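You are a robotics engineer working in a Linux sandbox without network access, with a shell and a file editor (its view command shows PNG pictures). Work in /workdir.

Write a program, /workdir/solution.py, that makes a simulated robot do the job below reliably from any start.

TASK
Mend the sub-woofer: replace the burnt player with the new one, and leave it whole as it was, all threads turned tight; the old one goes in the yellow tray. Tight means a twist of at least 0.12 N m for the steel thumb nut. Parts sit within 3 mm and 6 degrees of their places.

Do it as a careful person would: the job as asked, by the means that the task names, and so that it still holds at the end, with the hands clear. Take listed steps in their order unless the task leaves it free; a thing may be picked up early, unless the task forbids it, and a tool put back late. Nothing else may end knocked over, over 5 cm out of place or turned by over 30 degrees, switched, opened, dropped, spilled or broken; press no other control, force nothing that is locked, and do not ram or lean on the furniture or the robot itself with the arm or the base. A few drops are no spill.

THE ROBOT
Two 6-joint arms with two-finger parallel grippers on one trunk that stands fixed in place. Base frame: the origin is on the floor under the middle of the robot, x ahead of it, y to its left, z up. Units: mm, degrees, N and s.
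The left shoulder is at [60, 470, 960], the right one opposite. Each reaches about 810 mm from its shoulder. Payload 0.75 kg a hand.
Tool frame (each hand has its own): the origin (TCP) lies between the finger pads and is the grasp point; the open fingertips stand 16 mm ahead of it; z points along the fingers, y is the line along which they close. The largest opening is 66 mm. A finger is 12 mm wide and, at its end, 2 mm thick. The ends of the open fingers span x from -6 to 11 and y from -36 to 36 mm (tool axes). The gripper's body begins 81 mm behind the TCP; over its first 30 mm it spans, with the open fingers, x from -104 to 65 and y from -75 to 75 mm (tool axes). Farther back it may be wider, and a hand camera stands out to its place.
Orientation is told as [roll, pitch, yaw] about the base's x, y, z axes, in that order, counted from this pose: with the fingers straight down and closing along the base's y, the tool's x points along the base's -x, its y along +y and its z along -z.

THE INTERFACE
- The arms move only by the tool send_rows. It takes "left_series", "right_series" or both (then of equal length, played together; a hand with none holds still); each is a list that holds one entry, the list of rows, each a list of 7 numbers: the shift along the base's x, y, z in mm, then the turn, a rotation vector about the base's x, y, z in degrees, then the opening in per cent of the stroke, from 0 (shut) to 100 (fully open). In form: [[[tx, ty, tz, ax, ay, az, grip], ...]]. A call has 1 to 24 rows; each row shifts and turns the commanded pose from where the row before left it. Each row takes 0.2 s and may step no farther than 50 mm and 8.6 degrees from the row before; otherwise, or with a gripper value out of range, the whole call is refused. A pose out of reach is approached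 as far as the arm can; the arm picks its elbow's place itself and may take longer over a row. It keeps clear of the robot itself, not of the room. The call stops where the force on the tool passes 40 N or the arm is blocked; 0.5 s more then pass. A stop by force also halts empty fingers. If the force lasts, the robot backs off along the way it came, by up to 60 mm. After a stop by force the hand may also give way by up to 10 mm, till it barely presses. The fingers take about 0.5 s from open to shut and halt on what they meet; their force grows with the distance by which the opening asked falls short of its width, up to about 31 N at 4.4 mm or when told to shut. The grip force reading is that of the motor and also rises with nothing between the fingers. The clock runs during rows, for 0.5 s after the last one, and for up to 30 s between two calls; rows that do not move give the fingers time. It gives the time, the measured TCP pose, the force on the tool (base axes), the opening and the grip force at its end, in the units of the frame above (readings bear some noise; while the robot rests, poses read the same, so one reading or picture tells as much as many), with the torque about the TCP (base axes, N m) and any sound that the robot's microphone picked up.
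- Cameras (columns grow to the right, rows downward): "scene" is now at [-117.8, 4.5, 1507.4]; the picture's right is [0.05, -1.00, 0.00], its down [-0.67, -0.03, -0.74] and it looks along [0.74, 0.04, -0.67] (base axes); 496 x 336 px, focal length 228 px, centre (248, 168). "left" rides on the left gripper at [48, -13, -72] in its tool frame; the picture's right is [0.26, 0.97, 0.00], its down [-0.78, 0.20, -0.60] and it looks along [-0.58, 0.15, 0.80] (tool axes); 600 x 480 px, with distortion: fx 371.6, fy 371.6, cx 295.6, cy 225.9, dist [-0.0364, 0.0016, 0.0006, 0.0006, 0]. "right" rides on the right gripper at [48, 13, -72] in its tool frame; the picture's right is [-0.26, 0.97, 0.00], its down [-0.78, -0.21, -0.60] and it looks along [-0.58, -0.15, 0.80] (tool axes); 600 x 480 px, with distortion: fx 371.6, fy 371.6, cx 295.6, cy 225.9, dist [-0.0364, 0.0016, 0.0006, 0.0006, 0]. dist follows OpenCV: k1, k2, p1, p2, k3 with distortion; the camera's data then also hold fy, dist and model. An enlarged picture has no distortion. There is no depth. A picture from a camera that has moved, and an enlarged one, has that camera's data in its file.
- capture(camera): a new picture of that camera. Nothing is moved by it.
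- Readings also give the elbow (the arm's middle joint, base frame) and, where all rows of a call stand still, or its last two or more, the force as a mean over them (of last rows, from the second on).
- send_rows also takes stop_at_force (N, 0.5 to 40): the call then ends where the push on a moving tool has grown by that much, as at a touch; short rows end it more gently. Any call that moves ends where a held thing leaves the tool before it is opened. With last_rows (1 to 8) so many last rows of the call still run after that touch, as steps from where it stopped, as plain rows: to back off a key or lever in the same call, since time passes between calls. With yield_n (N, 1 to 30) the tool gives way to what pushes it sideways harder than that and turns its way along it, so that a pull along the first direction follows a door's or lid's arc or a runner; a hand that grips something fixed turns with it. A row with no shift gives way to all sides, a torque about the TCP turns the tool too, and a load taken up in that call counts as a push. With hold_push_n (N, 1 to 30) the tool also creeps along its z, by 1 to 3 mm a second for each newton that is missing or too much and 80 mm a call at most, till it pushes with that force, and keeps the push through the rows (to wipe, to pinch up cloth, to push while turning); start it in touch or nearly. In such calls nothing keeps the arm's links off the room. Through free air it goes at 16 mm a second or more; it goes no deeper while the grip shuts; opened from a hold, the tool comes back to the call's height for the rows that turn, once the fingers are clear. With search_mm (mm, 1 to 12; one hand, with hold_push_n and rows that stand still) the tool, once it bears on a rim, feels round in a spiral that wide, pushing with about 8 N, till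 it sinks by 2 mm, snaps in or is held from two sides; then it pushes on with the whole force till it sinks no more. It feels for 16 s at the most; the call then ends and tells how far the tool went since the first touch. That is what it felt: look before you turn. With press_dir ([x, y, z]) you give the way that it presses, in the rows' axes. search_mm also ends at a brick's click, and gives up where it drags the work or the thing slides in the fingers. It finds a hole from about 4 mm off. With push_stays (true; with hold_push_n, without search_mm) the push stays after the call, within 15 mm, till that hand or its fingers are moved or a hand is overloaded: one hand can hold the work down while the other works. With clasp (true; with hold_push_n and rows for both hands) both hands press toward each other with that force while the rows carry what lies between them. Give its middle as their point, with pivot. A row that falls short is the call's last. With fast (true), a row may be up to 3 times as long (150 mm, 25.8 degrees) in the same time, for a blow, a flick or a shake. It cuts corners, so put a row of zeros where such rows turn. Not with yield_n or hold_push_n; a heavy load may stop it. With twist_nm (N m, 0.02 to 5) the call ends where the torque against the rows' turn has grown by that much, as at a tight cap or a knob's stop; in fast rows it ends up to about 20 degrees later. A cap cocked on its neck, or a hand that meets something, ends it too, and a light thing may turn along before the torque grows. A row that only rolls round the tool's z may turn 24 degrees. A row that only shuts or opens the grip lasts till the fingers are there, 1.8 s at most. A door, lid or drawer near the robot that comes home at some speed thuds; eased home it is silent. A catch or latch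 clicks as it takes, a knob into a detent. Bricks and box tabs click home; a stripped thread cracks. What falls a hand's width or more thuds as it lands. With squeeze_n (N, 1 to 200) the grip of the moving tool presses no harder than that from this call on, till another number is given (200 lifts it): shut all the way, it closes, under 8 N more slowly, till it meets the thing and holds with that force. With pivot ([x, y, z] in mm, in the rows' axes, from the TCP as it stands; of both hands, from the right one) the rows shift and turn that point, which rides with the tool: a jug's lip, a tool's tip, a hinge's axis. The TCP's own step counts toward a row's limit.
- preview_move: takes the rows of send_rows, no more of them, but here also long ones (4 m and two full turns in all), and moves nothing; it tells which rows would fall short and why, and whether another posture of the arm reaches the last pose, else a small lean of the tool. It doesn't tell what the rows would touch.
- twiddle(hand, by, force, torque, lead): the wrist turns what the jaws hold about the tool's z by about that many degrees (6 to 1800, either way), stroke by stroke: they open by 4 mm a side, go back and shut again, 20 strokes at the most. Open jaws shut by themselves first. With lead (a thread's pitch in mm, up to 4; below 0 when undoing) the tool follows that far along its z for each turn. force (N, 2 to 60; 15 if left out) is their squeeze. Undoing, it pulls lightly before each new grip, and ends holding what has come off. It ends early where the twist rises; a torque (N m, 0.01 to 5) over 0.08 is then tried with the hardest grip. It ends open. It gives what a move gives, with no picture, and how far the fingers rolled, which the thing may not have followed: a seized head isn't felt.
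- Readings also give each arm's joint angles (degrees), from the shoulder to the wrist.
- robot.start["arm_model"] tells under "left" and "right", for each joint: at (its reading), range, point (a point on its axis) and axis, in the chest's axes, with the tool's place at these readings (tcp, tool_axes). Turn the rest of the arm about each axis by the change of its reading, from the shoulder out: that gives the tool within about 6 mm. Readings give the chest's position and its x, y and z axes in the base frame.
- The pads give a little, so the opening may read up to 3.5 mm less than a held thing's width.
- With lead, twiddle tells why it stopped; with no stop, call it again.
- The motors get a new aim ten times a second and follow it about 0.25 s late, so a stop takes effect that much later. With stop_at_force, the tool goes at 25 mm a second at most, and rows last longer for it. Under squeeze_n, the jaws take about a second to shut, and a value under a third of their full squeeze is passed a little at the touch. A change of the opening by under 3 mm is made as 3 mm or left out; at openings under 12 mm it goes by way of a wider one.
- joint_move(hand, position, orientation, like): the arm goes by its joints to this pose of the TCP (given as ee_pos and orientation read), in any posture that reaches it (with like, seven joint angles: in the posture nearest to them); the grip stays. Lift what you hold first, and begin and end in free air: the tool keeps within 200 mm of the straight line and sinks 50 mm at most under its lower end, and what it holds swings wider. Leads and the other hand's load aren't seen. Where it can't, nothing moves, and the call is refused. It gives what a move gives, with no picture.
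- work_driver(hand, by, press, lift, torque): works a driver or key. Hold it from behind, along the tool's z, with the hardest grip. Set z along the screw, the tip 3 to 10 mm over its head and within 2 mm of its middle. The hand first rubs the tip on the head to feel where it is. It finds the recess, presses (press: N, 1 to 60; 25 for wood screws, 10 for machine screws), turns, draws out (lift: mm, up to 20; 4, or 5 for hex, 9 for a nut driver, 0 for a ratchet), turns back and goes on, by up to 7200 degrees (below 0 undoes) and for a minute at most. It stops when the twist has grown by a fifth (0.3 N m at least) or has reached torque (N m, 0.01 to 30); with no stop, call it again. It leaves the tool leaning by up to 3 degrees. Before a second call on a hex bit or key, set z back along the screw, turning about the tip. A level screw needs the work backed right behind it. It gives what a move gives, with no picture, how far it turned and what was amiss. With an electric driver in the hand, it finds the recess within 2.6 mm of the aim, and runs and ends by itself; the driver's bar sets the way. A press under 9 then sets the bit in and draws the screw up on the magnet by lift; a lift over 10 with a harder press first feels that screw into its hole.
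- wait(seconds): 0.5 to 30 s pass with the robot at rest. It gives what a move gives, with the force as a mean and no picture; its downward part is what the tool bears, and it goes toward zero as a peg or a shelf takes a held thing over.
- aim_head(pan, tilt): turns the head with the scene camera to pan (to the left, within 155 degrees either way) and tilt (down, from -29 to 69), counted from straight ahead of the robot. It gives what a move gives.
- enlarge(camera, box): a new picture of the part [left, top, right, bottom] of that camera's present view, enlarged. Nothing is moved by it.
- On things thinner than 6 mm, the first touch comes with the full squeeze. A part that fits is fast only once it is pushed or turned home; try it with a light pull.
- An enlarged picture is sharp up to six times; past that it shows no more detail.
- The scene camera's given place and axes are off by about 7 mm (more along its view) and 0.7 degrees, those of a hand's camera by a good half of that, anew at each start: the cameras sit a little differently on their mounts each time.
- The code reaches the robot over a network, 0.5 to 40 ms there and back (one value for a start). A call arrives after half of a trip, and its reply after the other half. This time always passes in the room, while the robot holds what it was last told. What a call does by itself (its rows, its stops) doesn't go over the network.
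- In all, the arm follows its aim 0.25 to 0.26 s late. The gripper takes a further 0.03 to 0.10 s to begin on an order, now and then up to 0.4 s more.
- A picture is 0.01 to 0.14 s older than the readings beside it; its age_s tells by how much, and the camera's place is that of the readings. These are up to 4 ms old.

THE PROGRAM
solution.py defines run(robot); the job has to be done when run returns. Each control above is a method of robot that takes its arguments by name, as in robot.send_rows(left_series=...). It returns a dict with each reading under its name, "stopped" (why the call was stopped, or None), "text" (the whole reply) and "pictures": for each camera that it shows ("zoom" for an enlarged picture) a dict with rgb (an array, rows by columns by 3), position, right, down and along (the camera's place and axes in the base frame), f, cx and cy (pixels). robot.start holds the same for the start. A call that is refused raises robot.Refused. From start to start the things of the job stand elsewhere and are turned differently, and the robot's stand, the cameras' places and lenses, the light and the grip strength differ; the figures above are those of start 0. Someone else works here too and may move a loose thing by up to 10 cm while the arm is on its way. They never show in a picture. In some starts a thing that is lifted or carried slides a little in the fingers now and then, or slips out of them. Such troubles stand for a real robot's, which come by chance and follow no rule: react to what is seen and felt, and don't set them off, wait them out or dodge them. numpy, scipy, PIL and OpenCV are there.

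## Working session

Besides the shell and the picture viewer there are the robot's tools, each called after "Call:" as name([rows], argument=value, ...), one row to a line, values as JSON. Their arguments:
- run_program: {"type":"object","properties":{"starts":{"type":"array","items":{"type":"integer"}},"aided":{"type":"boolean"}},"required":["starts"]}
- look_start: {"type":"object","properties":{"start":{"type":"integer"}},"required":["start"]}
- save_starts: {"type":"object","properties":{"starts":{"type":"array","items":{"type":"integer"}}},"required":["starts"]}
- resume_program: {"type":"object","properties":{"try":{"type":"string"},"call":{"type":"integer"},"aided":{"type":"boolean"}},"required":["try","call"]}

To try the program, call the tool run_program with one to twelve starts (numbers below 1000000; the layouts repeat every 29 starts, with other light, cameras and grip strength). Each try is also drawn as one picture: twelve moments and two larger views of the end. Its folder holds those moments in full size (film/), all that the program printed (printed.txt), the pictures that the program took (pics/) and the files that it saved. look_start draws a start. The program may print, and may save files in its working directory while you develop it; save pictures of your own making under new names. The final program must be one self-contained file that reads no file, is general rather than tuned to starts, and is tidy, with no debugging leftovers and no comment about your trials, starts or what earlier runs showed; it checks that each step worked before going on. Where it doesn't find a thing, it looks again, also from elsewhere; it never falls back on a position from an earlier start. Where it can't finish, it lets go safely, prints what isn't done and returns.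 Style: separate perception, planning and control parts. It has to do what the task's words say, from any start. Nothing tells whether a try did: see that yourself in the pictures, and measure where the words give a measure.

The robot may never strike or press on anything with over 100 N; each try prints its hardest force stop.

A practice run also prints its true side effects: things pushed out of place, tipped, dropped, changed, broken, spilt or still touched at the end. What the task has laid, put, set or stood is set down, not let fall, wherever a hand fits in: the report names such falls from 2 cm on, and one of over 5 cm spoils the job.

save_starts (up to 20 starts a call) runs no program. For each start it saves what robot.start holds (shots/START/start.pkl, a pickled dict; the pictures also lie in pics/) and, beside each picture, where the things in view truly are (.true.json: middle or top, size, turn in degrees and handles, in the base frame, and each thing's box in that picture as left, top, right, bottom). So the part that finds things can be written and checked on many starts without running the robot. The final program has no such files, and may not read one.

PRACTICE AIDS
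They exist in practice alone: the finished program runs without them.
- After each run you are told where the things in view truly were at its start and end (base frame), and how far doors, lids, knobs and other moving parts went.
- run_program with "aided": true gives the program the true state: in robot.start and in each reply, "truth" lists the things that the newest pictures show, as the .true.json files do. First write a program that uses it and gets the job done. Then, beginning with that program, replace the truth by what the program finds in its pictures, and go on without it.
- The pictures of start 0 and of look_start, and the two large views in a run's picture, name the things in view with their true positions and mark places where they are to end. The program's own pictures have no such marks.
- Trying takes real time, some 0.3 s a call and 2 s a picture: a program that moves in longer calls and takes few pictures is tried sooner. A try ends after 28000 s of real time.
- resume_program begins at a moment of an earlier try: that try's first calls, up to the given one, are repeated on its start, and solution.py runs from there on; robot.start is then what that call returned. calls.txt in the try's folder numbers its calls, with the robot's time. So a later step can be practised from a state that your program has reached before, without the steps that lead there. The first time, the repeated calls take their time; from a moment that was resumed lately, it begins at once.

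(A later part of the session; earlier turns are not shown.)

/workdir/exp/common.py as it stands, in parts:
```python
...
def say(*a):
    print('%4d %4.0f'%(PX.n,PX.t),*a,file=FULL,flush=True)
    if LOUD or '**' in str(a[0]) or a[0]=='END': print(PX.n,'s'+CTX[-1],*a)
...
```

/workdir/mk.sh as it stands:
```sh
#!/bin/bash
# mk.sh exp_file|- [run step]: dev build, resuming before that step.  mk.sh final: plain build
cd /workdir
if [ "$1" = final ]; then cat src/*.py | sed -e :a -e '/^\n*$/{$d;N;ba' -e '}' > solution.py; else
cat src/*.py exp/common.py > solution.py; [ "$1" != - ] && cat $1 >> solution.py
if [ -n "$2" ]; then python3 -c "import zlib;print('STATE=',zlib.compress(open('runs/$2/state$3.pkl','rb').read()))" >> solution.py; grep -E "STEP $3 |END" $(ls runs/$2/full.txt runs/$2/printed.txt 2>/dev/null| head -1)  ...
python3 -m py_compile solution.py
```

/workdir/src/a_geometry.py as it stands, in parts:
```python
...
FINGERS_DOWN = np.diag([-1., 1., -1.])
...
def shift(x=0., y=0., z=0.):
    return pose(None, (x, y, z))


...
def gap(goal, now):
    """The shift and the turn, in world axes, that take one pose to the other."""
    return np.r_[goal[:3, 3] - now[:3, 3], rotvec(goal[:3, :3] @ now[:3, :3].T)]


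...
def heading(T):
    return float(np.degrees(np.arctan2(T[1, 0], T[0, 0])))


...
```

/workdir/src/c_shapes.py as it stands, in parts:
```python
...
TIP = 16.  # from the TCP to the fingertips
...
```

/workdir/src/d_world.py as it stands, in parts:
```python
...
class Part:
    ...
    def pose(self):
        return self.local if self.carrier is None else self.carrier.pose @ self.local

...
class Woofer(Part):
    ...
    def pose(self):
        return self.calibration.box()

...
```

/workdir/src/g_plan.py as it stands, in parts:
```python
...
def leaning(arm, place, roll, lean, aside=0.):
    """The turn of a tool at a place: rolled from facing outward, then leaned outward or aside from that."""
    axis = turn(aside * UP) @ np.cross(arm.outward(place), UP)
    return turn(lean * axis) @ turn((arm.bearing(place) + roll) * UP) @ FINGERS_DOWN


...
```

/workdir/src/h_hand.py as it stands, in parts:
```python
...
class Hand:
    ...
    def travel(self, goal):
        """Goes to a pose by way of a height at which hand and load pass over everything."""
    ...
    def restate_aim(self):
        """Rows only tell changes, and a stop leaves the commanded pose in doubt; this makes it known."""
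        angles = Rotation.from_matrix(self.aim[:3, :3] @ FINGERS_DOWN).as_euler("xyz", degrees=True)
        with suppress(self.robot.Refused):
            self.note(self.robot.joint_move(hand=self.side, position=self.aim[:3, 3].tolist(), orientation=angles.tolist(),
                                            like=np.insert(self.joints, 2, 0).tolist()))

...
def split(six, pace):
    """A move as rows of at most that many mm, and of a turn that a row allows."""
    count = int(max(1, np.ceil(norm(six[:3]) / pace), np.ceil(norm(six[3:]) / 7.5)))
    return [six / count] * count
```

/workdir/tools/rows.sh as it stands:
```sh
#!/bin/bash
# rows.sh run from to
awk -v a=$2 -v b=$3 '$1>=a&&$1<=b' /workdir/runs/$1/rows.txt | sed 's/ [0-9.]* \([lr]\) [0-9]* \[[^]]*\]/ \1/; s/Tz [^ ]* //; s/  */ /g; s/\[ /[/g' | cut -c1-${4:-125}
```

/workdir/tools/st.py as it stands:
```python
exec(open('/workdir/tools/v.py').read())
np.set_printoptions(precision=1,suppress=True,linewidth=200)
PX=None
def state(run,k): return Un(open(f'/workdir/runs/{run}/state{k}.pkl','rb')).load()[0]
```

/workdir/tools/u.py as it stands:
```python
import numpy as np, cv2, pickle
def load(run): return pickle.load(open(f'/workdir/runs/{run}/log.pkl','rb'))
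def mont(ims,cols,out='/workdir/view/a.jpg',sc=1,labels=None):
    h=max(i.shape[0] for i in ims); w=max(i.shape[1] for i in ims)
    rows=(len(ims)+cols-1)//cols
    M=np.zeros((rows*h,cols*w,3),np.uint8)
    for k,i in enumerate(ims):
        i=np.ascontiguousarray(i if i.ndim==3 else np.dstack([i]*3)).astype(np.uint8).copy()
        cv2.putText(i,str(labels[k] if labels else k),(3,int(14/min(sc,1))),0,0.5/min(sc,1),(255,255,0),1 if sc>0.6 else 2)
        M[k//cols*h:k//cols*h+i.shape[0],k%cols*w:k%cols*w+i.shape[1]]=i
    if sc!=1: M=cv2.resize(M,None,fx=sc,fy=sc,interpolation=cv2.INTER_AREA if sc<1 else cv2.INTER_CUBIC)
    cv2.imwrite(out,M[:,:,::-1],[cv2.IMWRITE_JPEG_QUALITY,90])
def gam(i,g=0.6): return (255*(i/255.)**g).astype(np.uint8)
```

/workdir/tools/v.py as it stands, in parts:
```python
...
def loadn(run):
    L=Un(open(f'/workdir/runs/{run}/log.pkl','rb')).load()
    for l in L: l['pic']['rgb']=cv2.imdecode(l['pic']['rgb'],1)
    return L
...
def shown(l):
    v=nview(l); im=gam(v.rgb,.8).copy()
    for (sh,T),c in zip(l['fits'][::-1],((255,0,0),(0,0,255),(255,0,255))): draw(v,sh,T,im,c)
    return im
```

Call:
run_program(starts=[1,0,2,6,10,12,18,24], aided=true)

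```text
start 1: the program ran to its end; ended at 1800 s after 1116 calls; force stops 0; side effects: none; picture: runs/042_start1/film.png
truly, at the start (base frame, mm): new player middle [567.0, -189.0, 756.0], turned 73.0 degrees; clamp frame middle [415.0, -88.0, 861.0], turned -90.0 degrees; sub-woofer face panel middle [445.0, -50.0, 870.0], turned -90.0 degrees; black control knob middle [369.0, -12.0, 890.0], turned -90.0 degrees; black control knob middle [405.0, -12.0, 890.0], turned -90.0 degrees; burnt player middle [415.0, -88.0, 866.0], turned -90.0 degrees; yellow tray top [404.0, -205.0, 744.0], turned 178.0 degrees; small sub-woofer middle [445.0, -50.0, 817.0], turned -90.0 degrees; yellow tray middle [404.0, -205.0, 751.0], turned 178.0 degrees; rear right speaker middle [525.0, 325.0, 792.0], turned -90.0 degrees; sub-woofer leaflet middle [716.0, 114.0, 873.0], turned -101.0 degrees; front right speaker middle [525.0, 420.0, 792.0], turned -90.0 degrees
truly, at the end (base frame, mm): new player middle [425.0, -97.0, 866.0], turned -86.0 degrees; clamp frame middle [424.0, -97.0, 861.0], turned -85.0 degrees; steel thumb nut middle [478.0, -93.0, 870.0], turned -144.0 degrees; sub-woofer face panel middle [452.0, -57.0, 870.0], turned -86.0 degrees; black control knob middle [410.0, -22.0, 890.0], turned -85.0 degrees; black control knob middle [445.0, -20.0, 890.0], turned -109.0 degrees; burnt player middle [403.0, -203.0, 760.0], turned -91.0 degrees; yellow tray top [404.0, -205.0, 744.0], turned 178.0 degrees; yellow audio lead middle [333.0, 502.0, 742.0]; red audio lead middle [405.0, 515.0, 743.0]; purple jack plug middle [280.0, 614.0, 746.0], turned -180.0 degrees; yellow jack plug middle [315.0, 613.0, 746.0], turned -178.0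 degrees; yellow jack plug middle [350.0, 613.0, 746.0], turned -1.0 degrees; front right speaker middle [525.0, 420.0, 792.0], turned -90.0 degrees; rear right speaker middle [525.0, 325.0, 792.0], turned -90.0 degrees; test player middle [525.0, 533.0, 777.0], turned -90.0 degrees
826 s13   ** twists 76 6 9 13| 11 12 15 14 20| 15 13 9 12 25| 15
919 s14   ** twists 43 3| 8 2 3 5 2| 12 12 30 20 10| 13 11 30
1116 sx END

start 0: the program ran to its end; ended at 1859 s after 1132 calls; force stops 0; side effects: none; picture: runs/042_start0/film.png
truly, at the start (base frame, mm): new player middle [597.0, -63.0, 756.0], turned 128.0 degrees; sub-woofer face panel middle [495.0, 100.0, 870.0], turned -90.0 degrees; black control knob middle [419.0, 138.0, 890.0], turned -90.0 degrees; black control knob middle [455.0, 138.0, 890.0], turned -90.0 degrees; black control knob middle [491.0, 138.0, 890.0], turned -90.0 degrees; burnt player middle [465.0, 62.0, 866.0], turned -90.0 degrees; yellow tray top [383.0, -103.0, 744.0], turned 105.0 degrees; small sub-woofer middle [495.0, 100.0, 817.0], turned -90.0 degrees; yellow tray middle [383.0, -103.0, 751.0], turned 105.0 degrees
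truly, at the end (base frame, mm): new player middle [462.0, 74.0, 866.0], turned -96.0 degrees; clamp frame middle [461.0, 75.0, 861.0], turned -96.0 degrees; sub-woofer face panel middle [496.0, 108.0, 870.0], turned -96.0 degrees; black control knob middle [425.0, 154.0, 890.0], turned -97.0 degrees; black control knob middle [461.0, 150.0, 890.0], turned -96.0 degrees; black control knob middle [496.0, 146.0, 890.0], turned -97.0 degrees; burnt player middle [381.0, -102.0, 760.0], turned -164.0 degrees; yellow tray top [383.0, -103.0, 744.0], turned 105.0 degrees; yellow audio lead middle [383.0, 652.0, 742.0]; rear right speaker middle [575.0, 475.0, 792.0], turned -90.0 degrees
435 s10   ** MISHAP the new player is not where it was expected ['bring', 'grasp', 'confirm']
820 s13   ** twists 58 18| 9 13 12 12 10| 8 12 15 12 8| 12 7 14
924 s14   ** twists 42 10 6| 12 12 6 13 32| 16 24 14 11 32| 14 24
1132 sx END

start 2: the program ran to its end; ended at 1985 s after 1187 calls; force stops 0; side effects: sub cabinet was pushed out of place; sub panel is still touched; picture: runs/042_start2/film.png
truly, at the start (base frame, mm): new player middle [457.0, -60.0, 756.0], turned -125.0 degrees; sub-woofer face panel middle [495.0, 100.0, 870.0], turned -90.0 degrees; black control knob middle [419.0, 138.0, 890.0], turned -90.0 degrees; black control knob middle [491.0, 138.0, 890.0], turned -90.0 degrees; burnt player middle [465.0, 62.0, 866.0], turned -90.0 degrees; yellow tray top [342.0, -100.0, 744.0], turned -79.0 degrees; small sub-woofer middle [495.0, 100.0, 817.0], turned -90.0 degrees; yellow tray middle [342.0, -100.0, 751.0], turned -79.0 degrees; rear right speaker middle [575.0, 475.0, 792.0], turned -90.0 degrees
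truly, at the end (base frame, mm): new player middle [409.0, 87.0, 866.0], turned -88.0 degrees; clamp frame middle [409.0, 87.0, 861.0], turned -88.0 degrees; steel thumb nut middle [357.0, 84.0, 870.0], turned -74.0 degrees; steel thumb nut middle [463.0, 88.0, 870.0], turned -175.0 degrees; sub-woofer face panel middle [440.0, 121.0, 879.0], turned -88.0 degrees; black control knob middle [509.0, 330.0, 747.0], turned -91.0 degrees; black control knob middle [557.0, 329.0, 747.0], turned -89.0 degrees; black control knob middle [591.0, 282.0, 747.0], turned -94.0 degrees; burnt player middle [344.0, -99.0, 760.0], turned -169.0 degrees; yellow tray top [342.0, -100.0, 744.0], turned -79.0 degrees; small sub-woofer middle [438.0, 125.0, 817.0], turned -88.0 degrees; yellow tray middle [342.0, -100.0, 751.0], turned -79.0 degrees; rear right speaker middle [575.0, 475.0, 792.0], turned -90.0 degrees; sub-woofer leaflet middle [784.0, 331.0, 873.0], turned -92.0 degrees
912 s13   ** twists 71 0 5 11| 11 12 13 12 9| 12 5 12 16 21| 15
1010 s14   ** twists 41 10 7 10| 10 15 19 20 8| 14 8 21 21 10| 18
1016 s15   ** MISHAP the face panel is not where it was expected ['bring', 'grasp', 'confirm']
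1173 s15   ** MISHAP the sub-woofer is not where it was expected ['check_seat', 'confirm', 'sight']
1179 s15   ** MISHAP something is in the way of the left hand ['push_on', 'push_home', 'settle']
1187 s15   ** MISHAP something is in the way of the left hand ['push_on', 'push_home', 'settle']
<run_path>.Mishap: something is in the way of the left hand

start 6: the program ran to its end; ended at 1860 s after 1130 calls; force stops 0; side effects: none; picture: runs/042_start6/film.png
truly, at the start (base frame, mm): new player middle [496.0, -46.0, 756.0], turned -176.0 degrees; sub-woofer face panel middle [445.0, 100.0, 870.0], turned -90.0 degrees; black control knob middle [369.0, 138.0, 890.0], turned -90.0 degrees; black control knob middle [405.0, 138.0, 890.0], turned -90.0 degrees; burnt player middle [415.0, 62.0, 866.0], turned -90.0 degrees; yellow tray top [363.0, -86.0, 744.0], turned -121.0 degrees; yellow tray middle [363.0, -86.0, 751.0], turned -121.0 degrees; small sub-woofer middle [445.0, 100.0, 817.0], turned -90.0 degrees; rear right speaker middle [525.0, 475.0, 792.0], turned -90.0 degrees; sub-woofer leaflet middle [718.0, 199.0, 873.0], turned -98.0 degrees
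truly, at the end (base frame, mm): new player middle [412.0, 69.0, 866.0], turned -94.0 degrees; clamp frame middle [411.0, 69.0, 861.0], turned -94.0 degrees; sub-woofer face panel middle [444.0, 104.0, 870.0], turned -94.0 degrees; black control knob middle [371.0, 147.0, 890.0], turned -94.0 degrees; black control knob middle [407.0, 145.0, 890.0], turned -95.0 degrees; black control knob middle [443.0, 142.0, 890.0], turned -95.0 degrees; burnt player middle [363.0, -89.0, 760.0], turned 163.0 degrees; yellow tray top [363.0, -86.0, 744.0], turned -121.0 degrees; rear right speaker middle [525.0, 475.0, 792.0], turned -90.0 degrees; yellow audio lead middle [333.0, 652.0, 742.0]; front right speaker middle [525.0, 570.0, 792.0], turned -90.0 degrees; red audio lead middle [405.0, 665.0, 743.0]
831 s13   ** twists 67 10 12| 9 12 12 14 21| 13 14 11 12 28| 13 15
930 s14   ** twists 43 8| 11 16 20 13 7| 9 11 21 14 5| 12 8 18
1130 sx END

start 10: the program ran to its end; ended at 1978 s after 1229 calls; force stops 2, the hardest at 40 N; side effects: none; picture: runs/042_start10/film.png
truly, at the start (base frame, mm): new player middle [605.0, -58.0, 756.0], turned -8.0 degrees; sub-woofer face panel middle [445.0, 50.0, 870.0], turned -90.0 degrees; black control knob middle [369.0, 88.0, 890.0], turned -90.0 degrees; black control knob middle [405.0, 88.0, 890.0], turned -90.0 degrees; black control knob middle [441.0, 88.0, 890.0], turned -90.0 degrees; burnt player middle [415.0, 12.0, 866.0], turned -90.0 degrees; yellow tray top [382.0, -148.0, 744.0], turned 13.0 degrees; small sub-woofer middle [445.0, 50.0, 817.0], turned -90.0 degrees; yellow tray middle [382.0, -148.0, 751.0], turned 13.0 degrees; rear right speaker middle [525.0, 425.0, 792.0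], turned -90.0 degrees
truly, at the end (base frame, mm): new player middle [412.0, 26.0, 866.0], turned -96.0 degrees; clamp frame middle [411.0, 26.0, 861.0], turned -96.0 degrees; sub-woofer face panel middle [446.0, 60.0, 870.0], turned -96.0 degrees; black control knob middle [375.0, 106.0, 890.0], turned -98.0 degrees; black control knob middle [410.0, 102.0, 890.0], turned -97.0 degrees; black control knob middle [446.0, 98.0, 890.0], turned -97.0 degrees; burnt player middle [382.0, -148.0, 760.0], turned -78.0 degrees; yellow tray top [382.0, -148.0, 744.0], turned 13.0 degrees; yellow audio lead middle [333.0, 602.0, 742.0]; rear right speaker middle [525.0, 425.0, 792.0], turned -90.0 degrees; front right speaker middle [525.0, 520.0, 792.0], turned -90.0 degrees; red audio lead middle [405.0, 615.0, 743.0]; purple jack plug middle [280.0, 714.0, 746.0], turned -180.0 degrees; yellow jack plug middle [315.0, 713.0, 746.0], turned -178.0 degrees
217 s5   ** MISHAP stopped in row 2 (left hand): the force on the tool passed its limit at 40 N (the readings are from after the stop); the commanded pose is now the measured one ['pull', 'inch', 'send']
247 s5   ** MISHAP stopped in row 2 (left hand): the force on the tool passed its limit at 40 N (the readings are from after the stop); the commanded pose is now the measured one ['pull', 'inch', 'send']
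904 s13   ** twists 62 12 22| 15 11 7 11 30| 13 16 11 7 27| 9 16
1013 s14   ** twists 48 26| 12 18 18 10 10| 11 15 18 16 4| 9 12 23
1229 sx END

start 12: the program ran to its end; ended at 1720 s after 1043 calls; force stops 0; side effects: none; picture: runs/042_start12/film.png
truly, at the start (base frame, mm): new player middle [308.0, 212.0, 756.0], turned 142.0 degrees; clamp frame middle [365.0, 12.0, 861.0], turned -90.0 degrees; sub-woofer face panel middle [395.0, 50.0, 870.0], turned -90.0 degrees; black control knob middle [319.0, 88.0, 890.0], turned -90.0 degrees; black control knob middle [355.0, 88.0, 890.0], turned -90.0 degrees; black control knob middle [391.0, 88.0, 890.0], turned -90.0 degrees; burnt player middle [365.0, 12.0, 866.0], turned -90.0 degrees; yellow tray top [373.0, -155.0, 744.0], turned -142.0 degrees; yellow tray middle [373.0, -155.0, 751.0], turned -142.0 degrees; small sub-woofer middle [395.0, 50.0, 817.0], turned -90.0 degrees
truly, at the end (base frame, mm): new player middle [330.0, 19.0, 866.0], turned -86.0 degrees; sub-woofer face panel middle [358.0, 59.0, 870.0], turned -86.0 degrees; black control knob middle [213.0, 417.0, 747.0], turned -119.0 degrees; black control knob middle [519.0, 228.0, 747.0], turned -169.0 degrees; black control knob middle [519.0, 273.0, 747.0], turned -56.0 degrees; burnt player middle [370.0, -156.0, 760.0], turned -52.0 degrees; yellow tray top [373.0, -155.0, 744.0], turned -142.0 degrees; yellow audio lead middle [283.0, 602.0, 742.0]; rear right speaker middle [475.0, 425.0, 792.0], turned -90.0 degrees; front right speaker middle [475.0, 520.0, 792.0], turned -90.0 degrees; red audio lead middle [355.0, 615.0, 743.0]; small sub-woofer middle [358.0, 59.0, 817.0], turned -86.0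 degrees; purple jack plug middle [230.0, 714.0, 746.0], turned -180.0 degrees; yellow jack plug middle [265.0, 713.0, 746.0], turned -178.0 degrees; yellow jack plug middle [300.0, 713.0, 746.0], turned -1.0 degrees; test player middle [475.0, 633.0, 777.0], turned -90.0 degrees
851 s13   ** twists 82 12 26| 14 13 8 11 30| 11 14 12 8 21| 11 16
952 s14   ** twists 46 9 9 22| 15 24 12 9 26| 18 23 12 6 34| 15
961 s15   ** MISHAP something is in the way of the left hand ['bring', 'grasp', 'settle']
1034 s16   ** MISHAP the knob 1 is not where it was expected ['mate', 'bring', 'grasp']
1039 s16   ** MISHAP no way was found to move the knob 1 ['mate', 'bring', 'leg']
1041 s16   ** MISHAP no way was found to move the knob 1 ['mate', 'bring', 'leg']
1043 s16   ** MISHAP no way was found to move the knob 1 ['mate', 'bring', 'leg']
<run_path>.Mishap: no way was found to move the knob 1

start 18: the program ran to its end; ended at 1868 s after 1125 calls; force stops 0; side effects: none; picture: runs/042_start18/film.png
truly, at the start (base frame, mm): new player middle [550.0, -161.0, 756.0], turned -137.0 degrees; clamp frame middle [415.0, -38.0, 861.0], turned -90.0 degrees; sub-woofer face panel middle [445.0, 0.0, 870.0], turned -90.0 degrees; black control knob middle [369.0, 38.0, 890.0], turned -90.0 degrees; black control knob middle [405.0, 38.0, 890.0], turned -90.0 degrees; black control knob middle [441.0, 38.0, 890.0], turned -90.0 degrees; burnt player middle [415.0, -38.0, 866.0], turned -90.0 degrees; yellow tray top [341.0, -204.0, 744.0], turned -88.0 degrees; small sub-woofer middle [445.0, 0.0, 817.0], turned -90.0 degrees; yellow tray middle [341.0, -204.0, 751.0], turned -88.0 degrees
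truly, at the end (base frame, mm): new player middle [432.0, -46.0, 866.0], turned -93.0 degrees; clamp frame middle [431.0, -46.0, 861.0], turned -93.0 degrees; steel thumb nut middle [485.0, -50.0, 870.0], turned 172.0 degrees; sub-woofer face panel middle [464.0, -11.0, 870.0], turned -93.0 degrees; black control knob middle [426.0, 29.0, 890.0], turned -94.0 degrees; black control knob middle [462.0, 28.0, 890.0], turned -93.0 degrees; burnt player middle [341.0, -202.0, 760.0], turned 4.0 degrees; yellow tray top [341.0, -204.0, 744.0], turned -88.0 degrees; yellow audio lead middle [332.0, 553.0, 742.0]; red audio lead middle [405.0, 565.0, 743.0]; front right speaker middle [525.0, 470.0, 792.0], turned -90.0 degrees; rear right speaker middle [525.0, 375.0, 792.0], turned -90.0 degrees; yellow tray middle [341.0, -204.0, 751.0], turned -88.0 degrees; test player middle [525.0, 583.0, 777.0], turned -90.0 degrees
862 s13   ** twists 67 15 24| 14 13 8 11 26| 12 13 12 6 24| 9 15
936 s14   ** twists 37 8 8| 5 8 7 8 6| 10 21 17 4 26| 11 25
942 s15   ** MISHAP the face panel is not where it was expected ['bring', 'grasp', 'confirm']
1125 sx END

start 24: the program ran to its end; ended at 1770 s after 1076 calls; force stops 0; side effects: none; picture: runs/042_start24/film.png
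truly, at the start (base frame, mm): new player middle [500.0, -54.0, 756.0], turned 34.0 degrees; clamp frame middle [365.0, 62.0, 861.0], turned -90.0 degrees; sub-woofer face panel middle [395.0, 100.0, 870.0], turned -90.0 degrees; black control knob middle [355.0, 138.0, 890.0], turned -90.0 degrees; black control knob middle [391.0, 138.0, 890.0], turned -90.0 degrees; burnt player middle [365.0, 62.0, 866.0], turned -90.0 degrees; yellow tray top [340.0, -92.0, 744.0], turned 93.0 degrees; small sub-woofer middle [395.0, 100.0, 817.0], turned -90.0 degrees; yellow tray middle [340.0, -92.0, 751.0], turned 93.0 degrees; rear right speaker middle [475.0, 475.0, 792.0], turned -90.0 degrees; sub-woofer leaflet middle [689.0, 334.0, 873.0], turned -83.0 degrees
truly, at the end (base frame, mm): new player middle [358.0, 57.0, 866.0], turned -89.0 degrees; clamp frame middle [358.0, 57.0, 861.0], turned -89.0 degrees; steel thumb nut middle [306.0, 55.0, 870.0], turned -58.0 degrees; steel thumb nut middle [411.0, 58.0, 870.0], turned -179.0 degrees; sub-woofer face panel middle [388.0, 95.0, 870.0], turned -89.0 degrees; black control knob middle [347.0, 132.0, 890.0], turned -89.0 degrees; black control knob middle [383.0, 133.0, 890.0], turned -89.0 degrees; burnt player middle [339.0, -93.0, 760.0], turned -178.0 degrees; yellow tray top [340.0, -92.0, 744.0], turned 93.0 degrees; rear right speaker middle [475.0, 475.0, 792.0], turned -90.0 degrees; front right speaker middle [475.0, 570.0, 792.0], turned -90.0 degrees; yellow audio lead middle [283.0, 652.0, 742.0]; red audio lead middle [355.0, 665.0, 743.0]
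804 s13   ** twists 61 12 12 17| 15 9 9 14 23| 13 13 9 10 35| 14
911 s14   ** twists 46 11 13 34| 18 25 11 12 25| 18 21 12 12 28| 19
1076 sx END
```

```bash
cd /workdir; awk '$1>=1012&&$1<=1075' runs/042_start2/full.txt | cut -c1-110; echo; grep -E 'knob 1|face panel' runs/042_start12/full.txt | cut -c1-100 | head -14; awk '$1>=961&&$1<=1000' runs/042_start12/full.txt | cut -c1-110; tools/rows.sh 042_start12 958 962;  tools/rows.sh 042_start12 1026 1034
```

```text
1012 1706 STEP 15 press the face panel home
1014 1711   see face panel 0.86 [-2.7  2.2  1.7  0.1]
1016 1715   see face panel 0.02 False
1016 1715   ** MISHAP the face panel is not where it was expected ['bring', 'grasp', 'confirm']
1021 1723   see face panel 0.81 [-73.5  65.   -0.1   1. ]
1023 1726   see face panel 0.83 [-0.   1.2 -0.1  0.1]
1025 1730   see face panel 0.60 [-0.1 -1.9 -0.9 -0.2]
1032 1746   settle 7 [-1.4 -0.4  0.2] [ 0.4 -0.3 -0.1] slack 350
1034 1747   load m0.55 n222 [-0.5 -0.1  0.1 -0.3  0.1  0.1] w 57.4
1039 1752   pull (5, 16, 3.5) True Fmin -7.6 w 57.4
1043 1762   load m0.56 n222 [-0.3  0.2  0.3  0.  -0.2  0.1] w 57.4
1051 1778   settle 8 [-0.1  0.2 -2.6] [0.3 0.4 0.4] slack 32
1054 1781   sink left 11.3 xy [-0.4  0.7] F [10.7 -7.2  8.3]
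1057 1785   load m0.52 n222 [-0.   0.2 -0.   0.8  4.3  0.1] w 57.4
1064 1800   settle 7 [ 0.7 -0.3 -0.9] [ 0.2 -0.   0.1] slack 45
1069 1805   sink left 11.0 xy [2.  0.1] F [ 6.8 -5.1  2.5]
1072 1808   load m0.58 n221 [-0.1  0.2  0.   0.8  3.8  0.1] w 57.4

 104  179 STEP 2 pull off knob 1
 136  218   see knob 1 0.78 [-0.2 -0.1  1.2 -0. ]
 206  311 STEP 5 lift off the face panel
 285  412   see face panel 0.63 [-0.1 -0.   0.4  0.1]
 456  834   see face panel 0.73 [-1.2  0.4  0.7  0.1]
 954 1587 STEP 15 press the face panel home
 956 1592   see face panel 0.85 [-1.3  3.7  1.9 -0.1]
 958 1597   see face panel 0.63 [ 1.  -0.6  0.2  0.1]
 966 1613   see face panel 0.84 [-2.   0.5 -0.2  0.2]
 968 1618   see face panel 0.61 [ 0.3 -0.8  0.2  0.1]
1023 1686 STEP 16 press knob 1 home
1025 1691   see knob 1 0.78 [-3.   0.4  0.7 -0. ]
1027 1696   see knob 1 0.78 [ 0.4 -0.4  0.5 -0. ]
1034 1708   ** MISHAP the knob 1 is not where it was expected ['mate', 'bring', 'grasp']
 961 1604   ** MISHAP something is in the way of the left hand ['bring', 'grasp', 'settle']
 966 1613   see face panel 0.84 [-2.   0.5 -0.2  0.2]
 968 1618   see face panel 0.61 [ 0.3 -0.8  0.2  0.1]
 972 1623   load m0.60 n229 [ 0.2 -0.   0.2 -0.3 -0.6 -0.2] w 57.4
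 978 1629   pull (5, 16, 3.5) True Fmin -5.9 w 57.4
 982 1636   load m0.57 n229 [-0.   0.   0.1 -0.1  0.2 -0. ] w 57.4
 988 1649   settle 6 [ 0.  -0.3  0.4] [-0.4 -0.2 -0.1] slack 35
 996 1656   sink left 0.9 xy [0.7 0.8] F [ 2.4 -2.2  7.2]
959 l tip [80.4 199.4 32.4] F [-0.2 0.4 2.8] w 66.1 lag [2.2 0.8 0.7 -0.1 -0.1 0.1]
960 l tip [81.8 201.2 32. ] F [-3. 1.6 3.9] w 65.9 lag [0.8 -1.2 0.8 -0.1 -0.1 -0.1]
961 l tip [84.6 200.2 39.6] F [-2.9 2.4 15.7] w 66.1 lag [-2. -0. -6.6 0.1 0.1 0.3]
962 l tip [86. 197.2 76.6] F [1.2 -0.4 -6.2] w 66.1 lag [5.4 -0.5 18.9 -0.9 -1.6 -0.1]
1026 l tip [-62.2 308.2 33.1] F [1.1 0.1 3.3] w 32.8 lag [0.1 1.1 -0.3 0.1 -0.2 -0.2]
1028 l tip [-61.5 309.6 4. ] F [-0.1 0.4 3.5] w 32.8 lag [0.5 -1.7 0.7 -0.1 -0.2 -0. ]
1029 l tip [-62.4 308.8 4.7] F [-1.4 0.9 3.1] w 32.8 lag [1.2 -0.3 -0.3 -0. -0.1 -0. ]
1030 l tip [-62. 310.4 5. ] F [-2.8 2. 3.1] w 32.8 lag [1.1 -1.9 -0.4 -0.1 -0.3 -0. ]
1031 l tip [-61.6 307.7 4.3] F [-2.7 1.9 3.4] w 32.8 lag [0.6 0.7 0.4 0. 0.1 0. ]
1032 l tip [-61. 307.6 4.9] F [-2.9 1.9 3. ] w 32.8 lag [-0.2 0.5 -0.4 -0. -0.1 -0. ]
1033 l tip [-60.6 306.7 4.8] F [-2.7 1.3 3.2] w 0.0 lag [-0.4 0.9 0.1 -0. 0.2 0.3]
1034 l tip [-60.6 306.5 4.8] F [0.1 -0.6 1.2] w 32.9 lag [-0.4 1.1 0.1 0.2 0.1 0.5]
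```

```bash
cd /workdir; cat > tools/show2.py <<'E'
exec(open('/workdir/tools/v.py').read())
# show2.py run:call ... : pictures with fits from several runs
C={}; S=[]
for a in sys.argv[1:]:
    r,n=a.split(':'); C.setdefault(r,None); C[r]=C[r] or loadn(r); S.append([l for l in C[r] if l['n']<=int(n)][-1])
mont([shown(l) for l in S],min(len(S),3 if len(S)!=4 else 2),sc=.7 if len(S)>2 else 1,labels=[a[4:] for a in sys.argv[1:]])
E
python3 tools/show2.py 042_start2:{1014,1016,1021} 042_start12:{958,960} 042_start18:942
```

```text
(no output)
```

View /workdir/view/a.jpg

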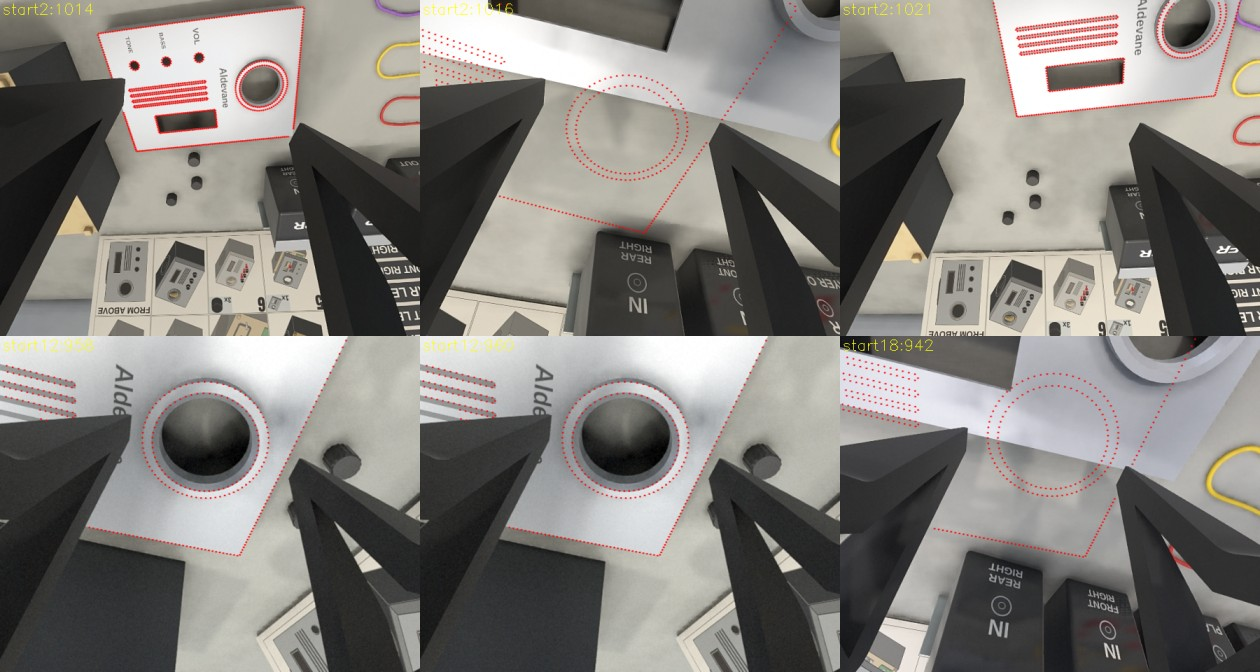

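```bash
cd /workdir; awk '$1>=1072&&$1<=1175' runs/042_start2/full.txt | grep -v settle | cut -c11-90 | tr -s ' ' | tail -14; tools/rows.sh 042_start2 1050 1055; cat > /tmp/a.py <<'E'
exec(open('/workdir/tools/st.py').read())
L=loadn('042_start2')
for l in L:
    if l['n'] in (1034,1043,1057,1072,1173):
        print(l['n'],l['box'][:2,3],round(heading(l['box']),1),[(t['name'][-5:],t['centre'],t['yaw'],t['tilt']) for t in l['truth'] if 'centre' in t and ('panel' in t['name'] or 'small' in t['name'])])
E
python3 /tmp/a.py; python3 tools/show2.py 042_start2:{1043,1057,1173}
```

```text
 sink left 13.1 xy [ 1.1 -0.7] F [ 6.2 -3.6 9.2]
 load m0.43 n229 [ 2.8 -0.2 -1. 1.2 0.5 3.9] w 57.4
 sink left 12.1 xy [1.1 0.8] F [ 7.1 -6.6 7.8]
 load m0.53 n222 [ 0. 0.2 -0.1 1. 5.4 0.1] w 57.4
 sink left 13.8 xy [ 2.3 -1.9] F [ 2.4 -2. 3.5]
 load m0.40 n229 [ 3. -0.3 -0.9 0.9 1.1 3.5] w 57.4
 sink left 12.2 xy [0.8 0.4] F [11.2 -9.4 6.2]
 load m0.51 n220 [ 0.1 0.2 -0.1 1. 6. 0. ] w 57.4
 sink left 13.3 xy [0.7 0.6] F [12.3 -7.4 7.9]
 load m0.34 n244 [ 1.6 0.5 6.7 -0. 0.2 1.4] w 57.4
 sink left 4.8 xy [ 1.1 -1. ] F [12.3 -9.6 6.5]
 press False F [ 5.1 -4.9 28.9] dz -2.7 strain -50
 ** MISHAP the sub-woofer is not where it was expected ['check_seat', 'confirm'
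 sight m0.41 n400 [0. 0. 0. 0.]
1050 l tip [62.7 -3.8 173.5] F [2.5 -1.9 1.6] w 57.4 lag [-0.5 0.4 -10.5 0.5 0.7 0.1]
1051 l tip [61.8 -2.9 166.3] F [5.8 -3.1 1.5] w 57.4 lag [0.1 -0.1 4.3 -0.2 -0.3 -0.1]
1052 l tip [62.1 -3.3 161. ] F [6.4 -4.5 0.4] w 57.4 lag [0.2 0.1 5.6 -0.3 -0.4 -0.2]
1053 l tip [61.9 -2.9 156.4] F [8.4 -5.7 3. ] w 57.4 lag [0.3 -0.2 6.2 -0.5 -0.7 -0.2]
1054 l tip [61.9 -3.1 155.3] F [10.7 -7.2 8.3] w 57.4 lag [0.5 -0.1 3.2 -0.3 -0.4 -0.4]
1055 l tip [64.6 -4.9 179.6] F [-4.2 3.6 -6.1] w 57.4 lag [1.1 -1.6 14.9 -1. -1.3 -0.3]
1034 [431.4 132. ] 2.5 [('panel', [319.0, 425.0, 760.0], 3.0, 0)]
1043 [431.4 132. ] 2.5 [('panel', [439.0, 129.0, 893.0], -88.0, 2), ('oofer', [438.0, 125.0, 817.0], -88.0, 0)]
1057 [431.4 132. ] 2.5 [('panel', [439.0, 130.0, 904.0], -88.0, 5), ('oofer', [438.0, 125.0, 817.0], -88.0, 0)]
1072 [431.4 132. ] 2.5 [('panel', [439.0, 128.0, 903.0], -88.0, 1), ('oofer', [438.0, 125.0, 817.0], -88.0, 0)]
1173 [431.4 132. ] 2.5 [('panel', [438.0, 122.0, 880.0], -88.0, 7), ('oofer', [438.0, 125.0, 817.0], -88.0, 0)]
```

View /workdir/view/a.jpg

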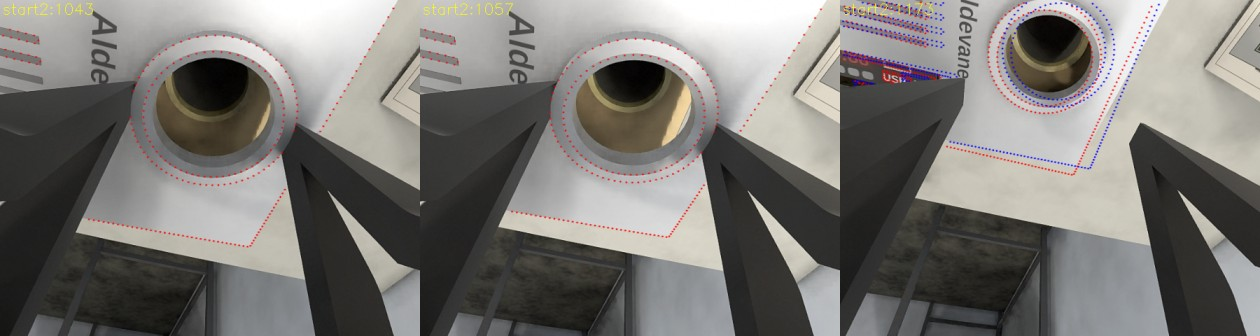

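```bash
cd /workdir
tools/rows.sh 042_start10 205 217 105; cat runs/042_*/full.txt | grep -E 'STEP|load m' | awk '/STEP/{s=$4} /load/{m=substr($4,2); if(!(s in lo)||m<lo[s])lo[s]=m; if(m>hi[s])hi[s]=m} END{for(k=2;k<19;k++) printf "%d:%s-%s ",k,lo[k],hi[k]; print ""}'; grep -h -A9 'STEP 5 ' runs/042_*/full.txt | grep 'pull (6' | cut -c12-70;  awk '$1>=430&&$1<=442' runs/042_start0/full.txt | grep see
```

```text
205 l tip [61.5 0.3 143. ] F [-5. 6.1 -7.9] w 57.5 lag [4.4 -3.6 19.3 -1.7 -1.8 -0. ]
206 l tip [61.5 0.3 143.1] F [-5.4 5.5 -9.7] w 57.5 lag [5.2 -4.2 22.2 -2. -2. -0. ]
207 l tip [61.5 0.2 143.1] F [-3.7 3.7 -12.7] w 57.5 lag [5.9 -4.7 25.2 -2.3 -2.3 0.1]
208 l tip [61.8 -1. 143.6] F [-6.1 7. -14.5] w 57.5 lag [6.3 -4.1 27.7 -2.5 -2.5 0.4]
209 l tip [62. -1.7 143.9] F [-4.5 4.6 -15.7] w 57.5 lag [6.5 -3.1 30.4 -2.6 -2.5 0.7]
210 l tip [62. -1.8 143.9] F [1.6 -0.5 -16.6] w 57.5 lag [6.8 -2.6 33.4 -2.9 -2.8 0.7]
211 l tip [62.8 -3.1 143.8] F [9.3 -8.3 -15.1] w 57.5 lag [6.5 -1.1 36.4 -2.9 -2.8 1. ]
212 l tip [62.7 -3.1 143.8] F [5.6 -5.7 -17.2] w 57.5 lag [6.5 -0.8 39.4 -3.1 -3. 1. ]
213 l tip [62.7 -3.1 143.9] F [10.2 -10.2 -17. ] w 57.5 lag [6.4 -0.4 42.3 -3.4 -3.3 0.9]
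214 l tip [63.3 -3.2 143.4] F [19.5 -19.5 -12.2] w 57.5 lag [5.7 -0.1 45.8 -3.4 -3.5 1. ]
215 l tip [63.3 -3.1 143.5] F [18.9 -19.7 -14.8] w 57.5 lag [5.7 0. 48.7 -3.7 -3.9 0.9]
216 l tip [63.4 -3.1 143.5] F [26.5 -26.6 -8.9] w 57.5 lag [5.4 0.3 51.7 -4. -4. 0.9]
217 l tip [63.2 -3.2 143.6] F [2. -1.7 -0.2] w 57.5 lag [0. 0. 0. 0. 0. 0.] stopped in row 2 (left hand):
2:0.45-0.58 3:0.45-0.60 4:0.50-0.59 5:0.50-0.65 6:0.53-0.73 7:0.50-0.72 8:0.56-0.78 9:0.46-0.58 10:0.56-0.72 11:0.67-0.81 12:0.63-0.78 13:0.60-0.78 14:- 15:0.34-0.63 16:0.39-0.59 17:0.41-0.59 18:0.43-0.61 
 pull (6, 34) True Fmin -18.4 w 57.3
 pull (6, 34) True Fmin -20.8 w 57.2
 pull (6, 34) False Fmin -18.5 w 57.2
 pull (6, 36, 6) True Fmin -18.2 w 57.2
 pull (6, 34) False Fmin -19.4 w 57.3
 pull (6, 36, 6) True Fmin -14.7 w 57.3
 pull (6, 34) False Fmin -18.4 w 57.4
 pull (6, 36, 6) True Fmin -17.2 w 57.4
 pull (6, 34) False Fmin -18.8 w 57.3
 pull (6, 36, 6) True Fmin -14.1 w 57.3
 pull (6, 34) False Fmin -19.2 w 57.4
 pull (6, 36, 6) True Fmin -16.9 w 57.4
 433  798   see new player 0.71 [-2.  -0.   0.   0.2]
 435  802   see new player 0.00 False
 440  810   see new player 0.66 [ 42.4 -43.5  -0.    4.6]
 442  814   see new player 0.64 [ 0.6 -0.7  0.   0.3]
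```

```bash
cd /workdir; cat > exp/p.py <<'E'
STOP=0
def after(job):
    h=job.hands['left']; h.restate_aim(); h.travel(pose(FINGERS_DOWN,(330,380,950))); why=set()
    def ok(T):
        a=shift(z=930-T[2,3])@T
        r=PX.preview_move(left_series=[[[*map(float,gap(a,h.aim)),50.],[*map(float,gap(T,a)),50.]]])['text']
        import re; why.add(re.sub(r'[-\d.]+','#',r)[:230]); return r
    for y in (280,420):
      for lean in (0,-20,-40):
        out=[]
        for x in (170,190,210,230,250):
            s=''
            for roll in (-90,0,90,130):
                p=np.array([x,y,744.]); T=pose(leaning(h.arm,p,roll,lean),p)@shift(z=-TIP); r=ok(T)
                s+='.' if 'short' not in r else 'S' if 'itself' in r or 'robot' in r else 'x'
            out.append(s)
        say('**',y,lean,*out)
    for w in list(why)[:5]: print(w)
    print(h.arm.limits.tolist())
    PX.aim_head(pan=50,tilt=62); cv2.imwrite('a.png',PX.capture(camera='scene')['pictures']['scene']['rgb'][...,::-1])
    h.travel(pose(leaning(h.arm,np.array([300,400,0.]),0,0),(300,400,940))); cv2.imwrite('b.png',PX.capture(camera='left')['pictures']['left']['rgb'][...,::-1])
    PX.aim_head(pan=-120,tilt=0)
E
./mk.sh exp/p.py
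```

```text
(no output)
```

Call:
run_program(starts=[12], aided=true)

```text
start 12: the program ran to its end; ended at 13 s after 127 calls; force stops 0; side effects: none; picture: runs/043_start12/film.png
truly, at the start (base frame, mm): new player middle [308.0, 212.0, 756.0], turned 142.0 degrees; clamp frame middle [365.0, 12.0, 861.0], turned -90.0 degrees; sub-woofer face panel middle [395.0, 50.0, 870.0], turned -90.0 degrees; black control knob middle [319.0, 88.0, 890.0], turned -90.0 degrees; black control knob middle [355.0, 88.0, 890.0], turned -90.0 degrees; black control knob middle [391.0, 88.0, 890.0], turned -90.0 degrees; burnt player middle [365.0, 12.0, 866.0], turned -90.0 degrees; yellow tray top [373.0, -155.0, 744.0], turned -142.0 degrees; yellow tray middle [373.0, -155.0, 751.0], turned -142.0 degrees; small sub-woofer middle [395.0, 50.0, 817.0], turned -90.0 degrees
truly, at the end (base frame, mm): new player middle [308.0, 212.0, 756.0], turned 142.0 degrees; sub-woofer face panel middle [395.0, 50.0, 870.0], turned -90.0 degrees; burnt player middle [365.0, 12.0, 866.0], turned -90.0 degrees; yellow tray top [373.0, -155.0, 744.0], turned -142.0 degrees; rear right speaker middle [475.0, 425.0, 792.0], turned -90.0 degrees; front right speaker middle [475.0, 520.0, 792.0], turned -90.0 degrees; yellow audio lead middle [283.0, 602.0, 742.0]; yellow tray middle [373.0, -155.0, 751.0], turned -142.0 degrees; small sub-woofer middle [395.0, 50.0, 817.0], turned -90.0 degrees; red audio lead middle [355.0, 615.0, 743.0]; test player middle [475.0, 633.0, 777.0], turned -90.0 degrees; sub-woofer leaflet middle [687.0, 248.0, 873.0], turned -95.0 degrees
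0 sx END
22 sx ** 280 0 SSSS SSSS SSSS SSSS ....
42 sx ** 280 -20 SSSS SSSS SSSS .... ....
62 sx ** 280 -40 SSSS SSSS SS.S .... ....
82 sx ** 420 0 SSSS SSSS SSSS SSSS ....
102 sx ** 420 -20 SSSS SSSS S.SS .... ....
122 sx ** 420 -40 SSSS SSSS .... .... ....
left hand would fall short: row # (row #: the arm would meet the robot's body; short by # mm and # degrees; no clear posture reaches the last pose from here)
left hand would fall short: row # (row #: the arm would meet the robot's body; short by # mm and # degrees; another posture of the arm reaches the last pose)
left hand would fall short: row # (row #: the arm would meet the robot's body; short by # mm and # degrees; no clear posture reaches the last pose from here; it does with the tool turned by [#, #, #] degrees about the base axes)
every row is in reach
[[-175.0, 175.0], [-104.0, 70.0], [2.0, 178.0], [-175.0, 175.0], [-105.0, 126.0], [-175.0, 175.0]]
```

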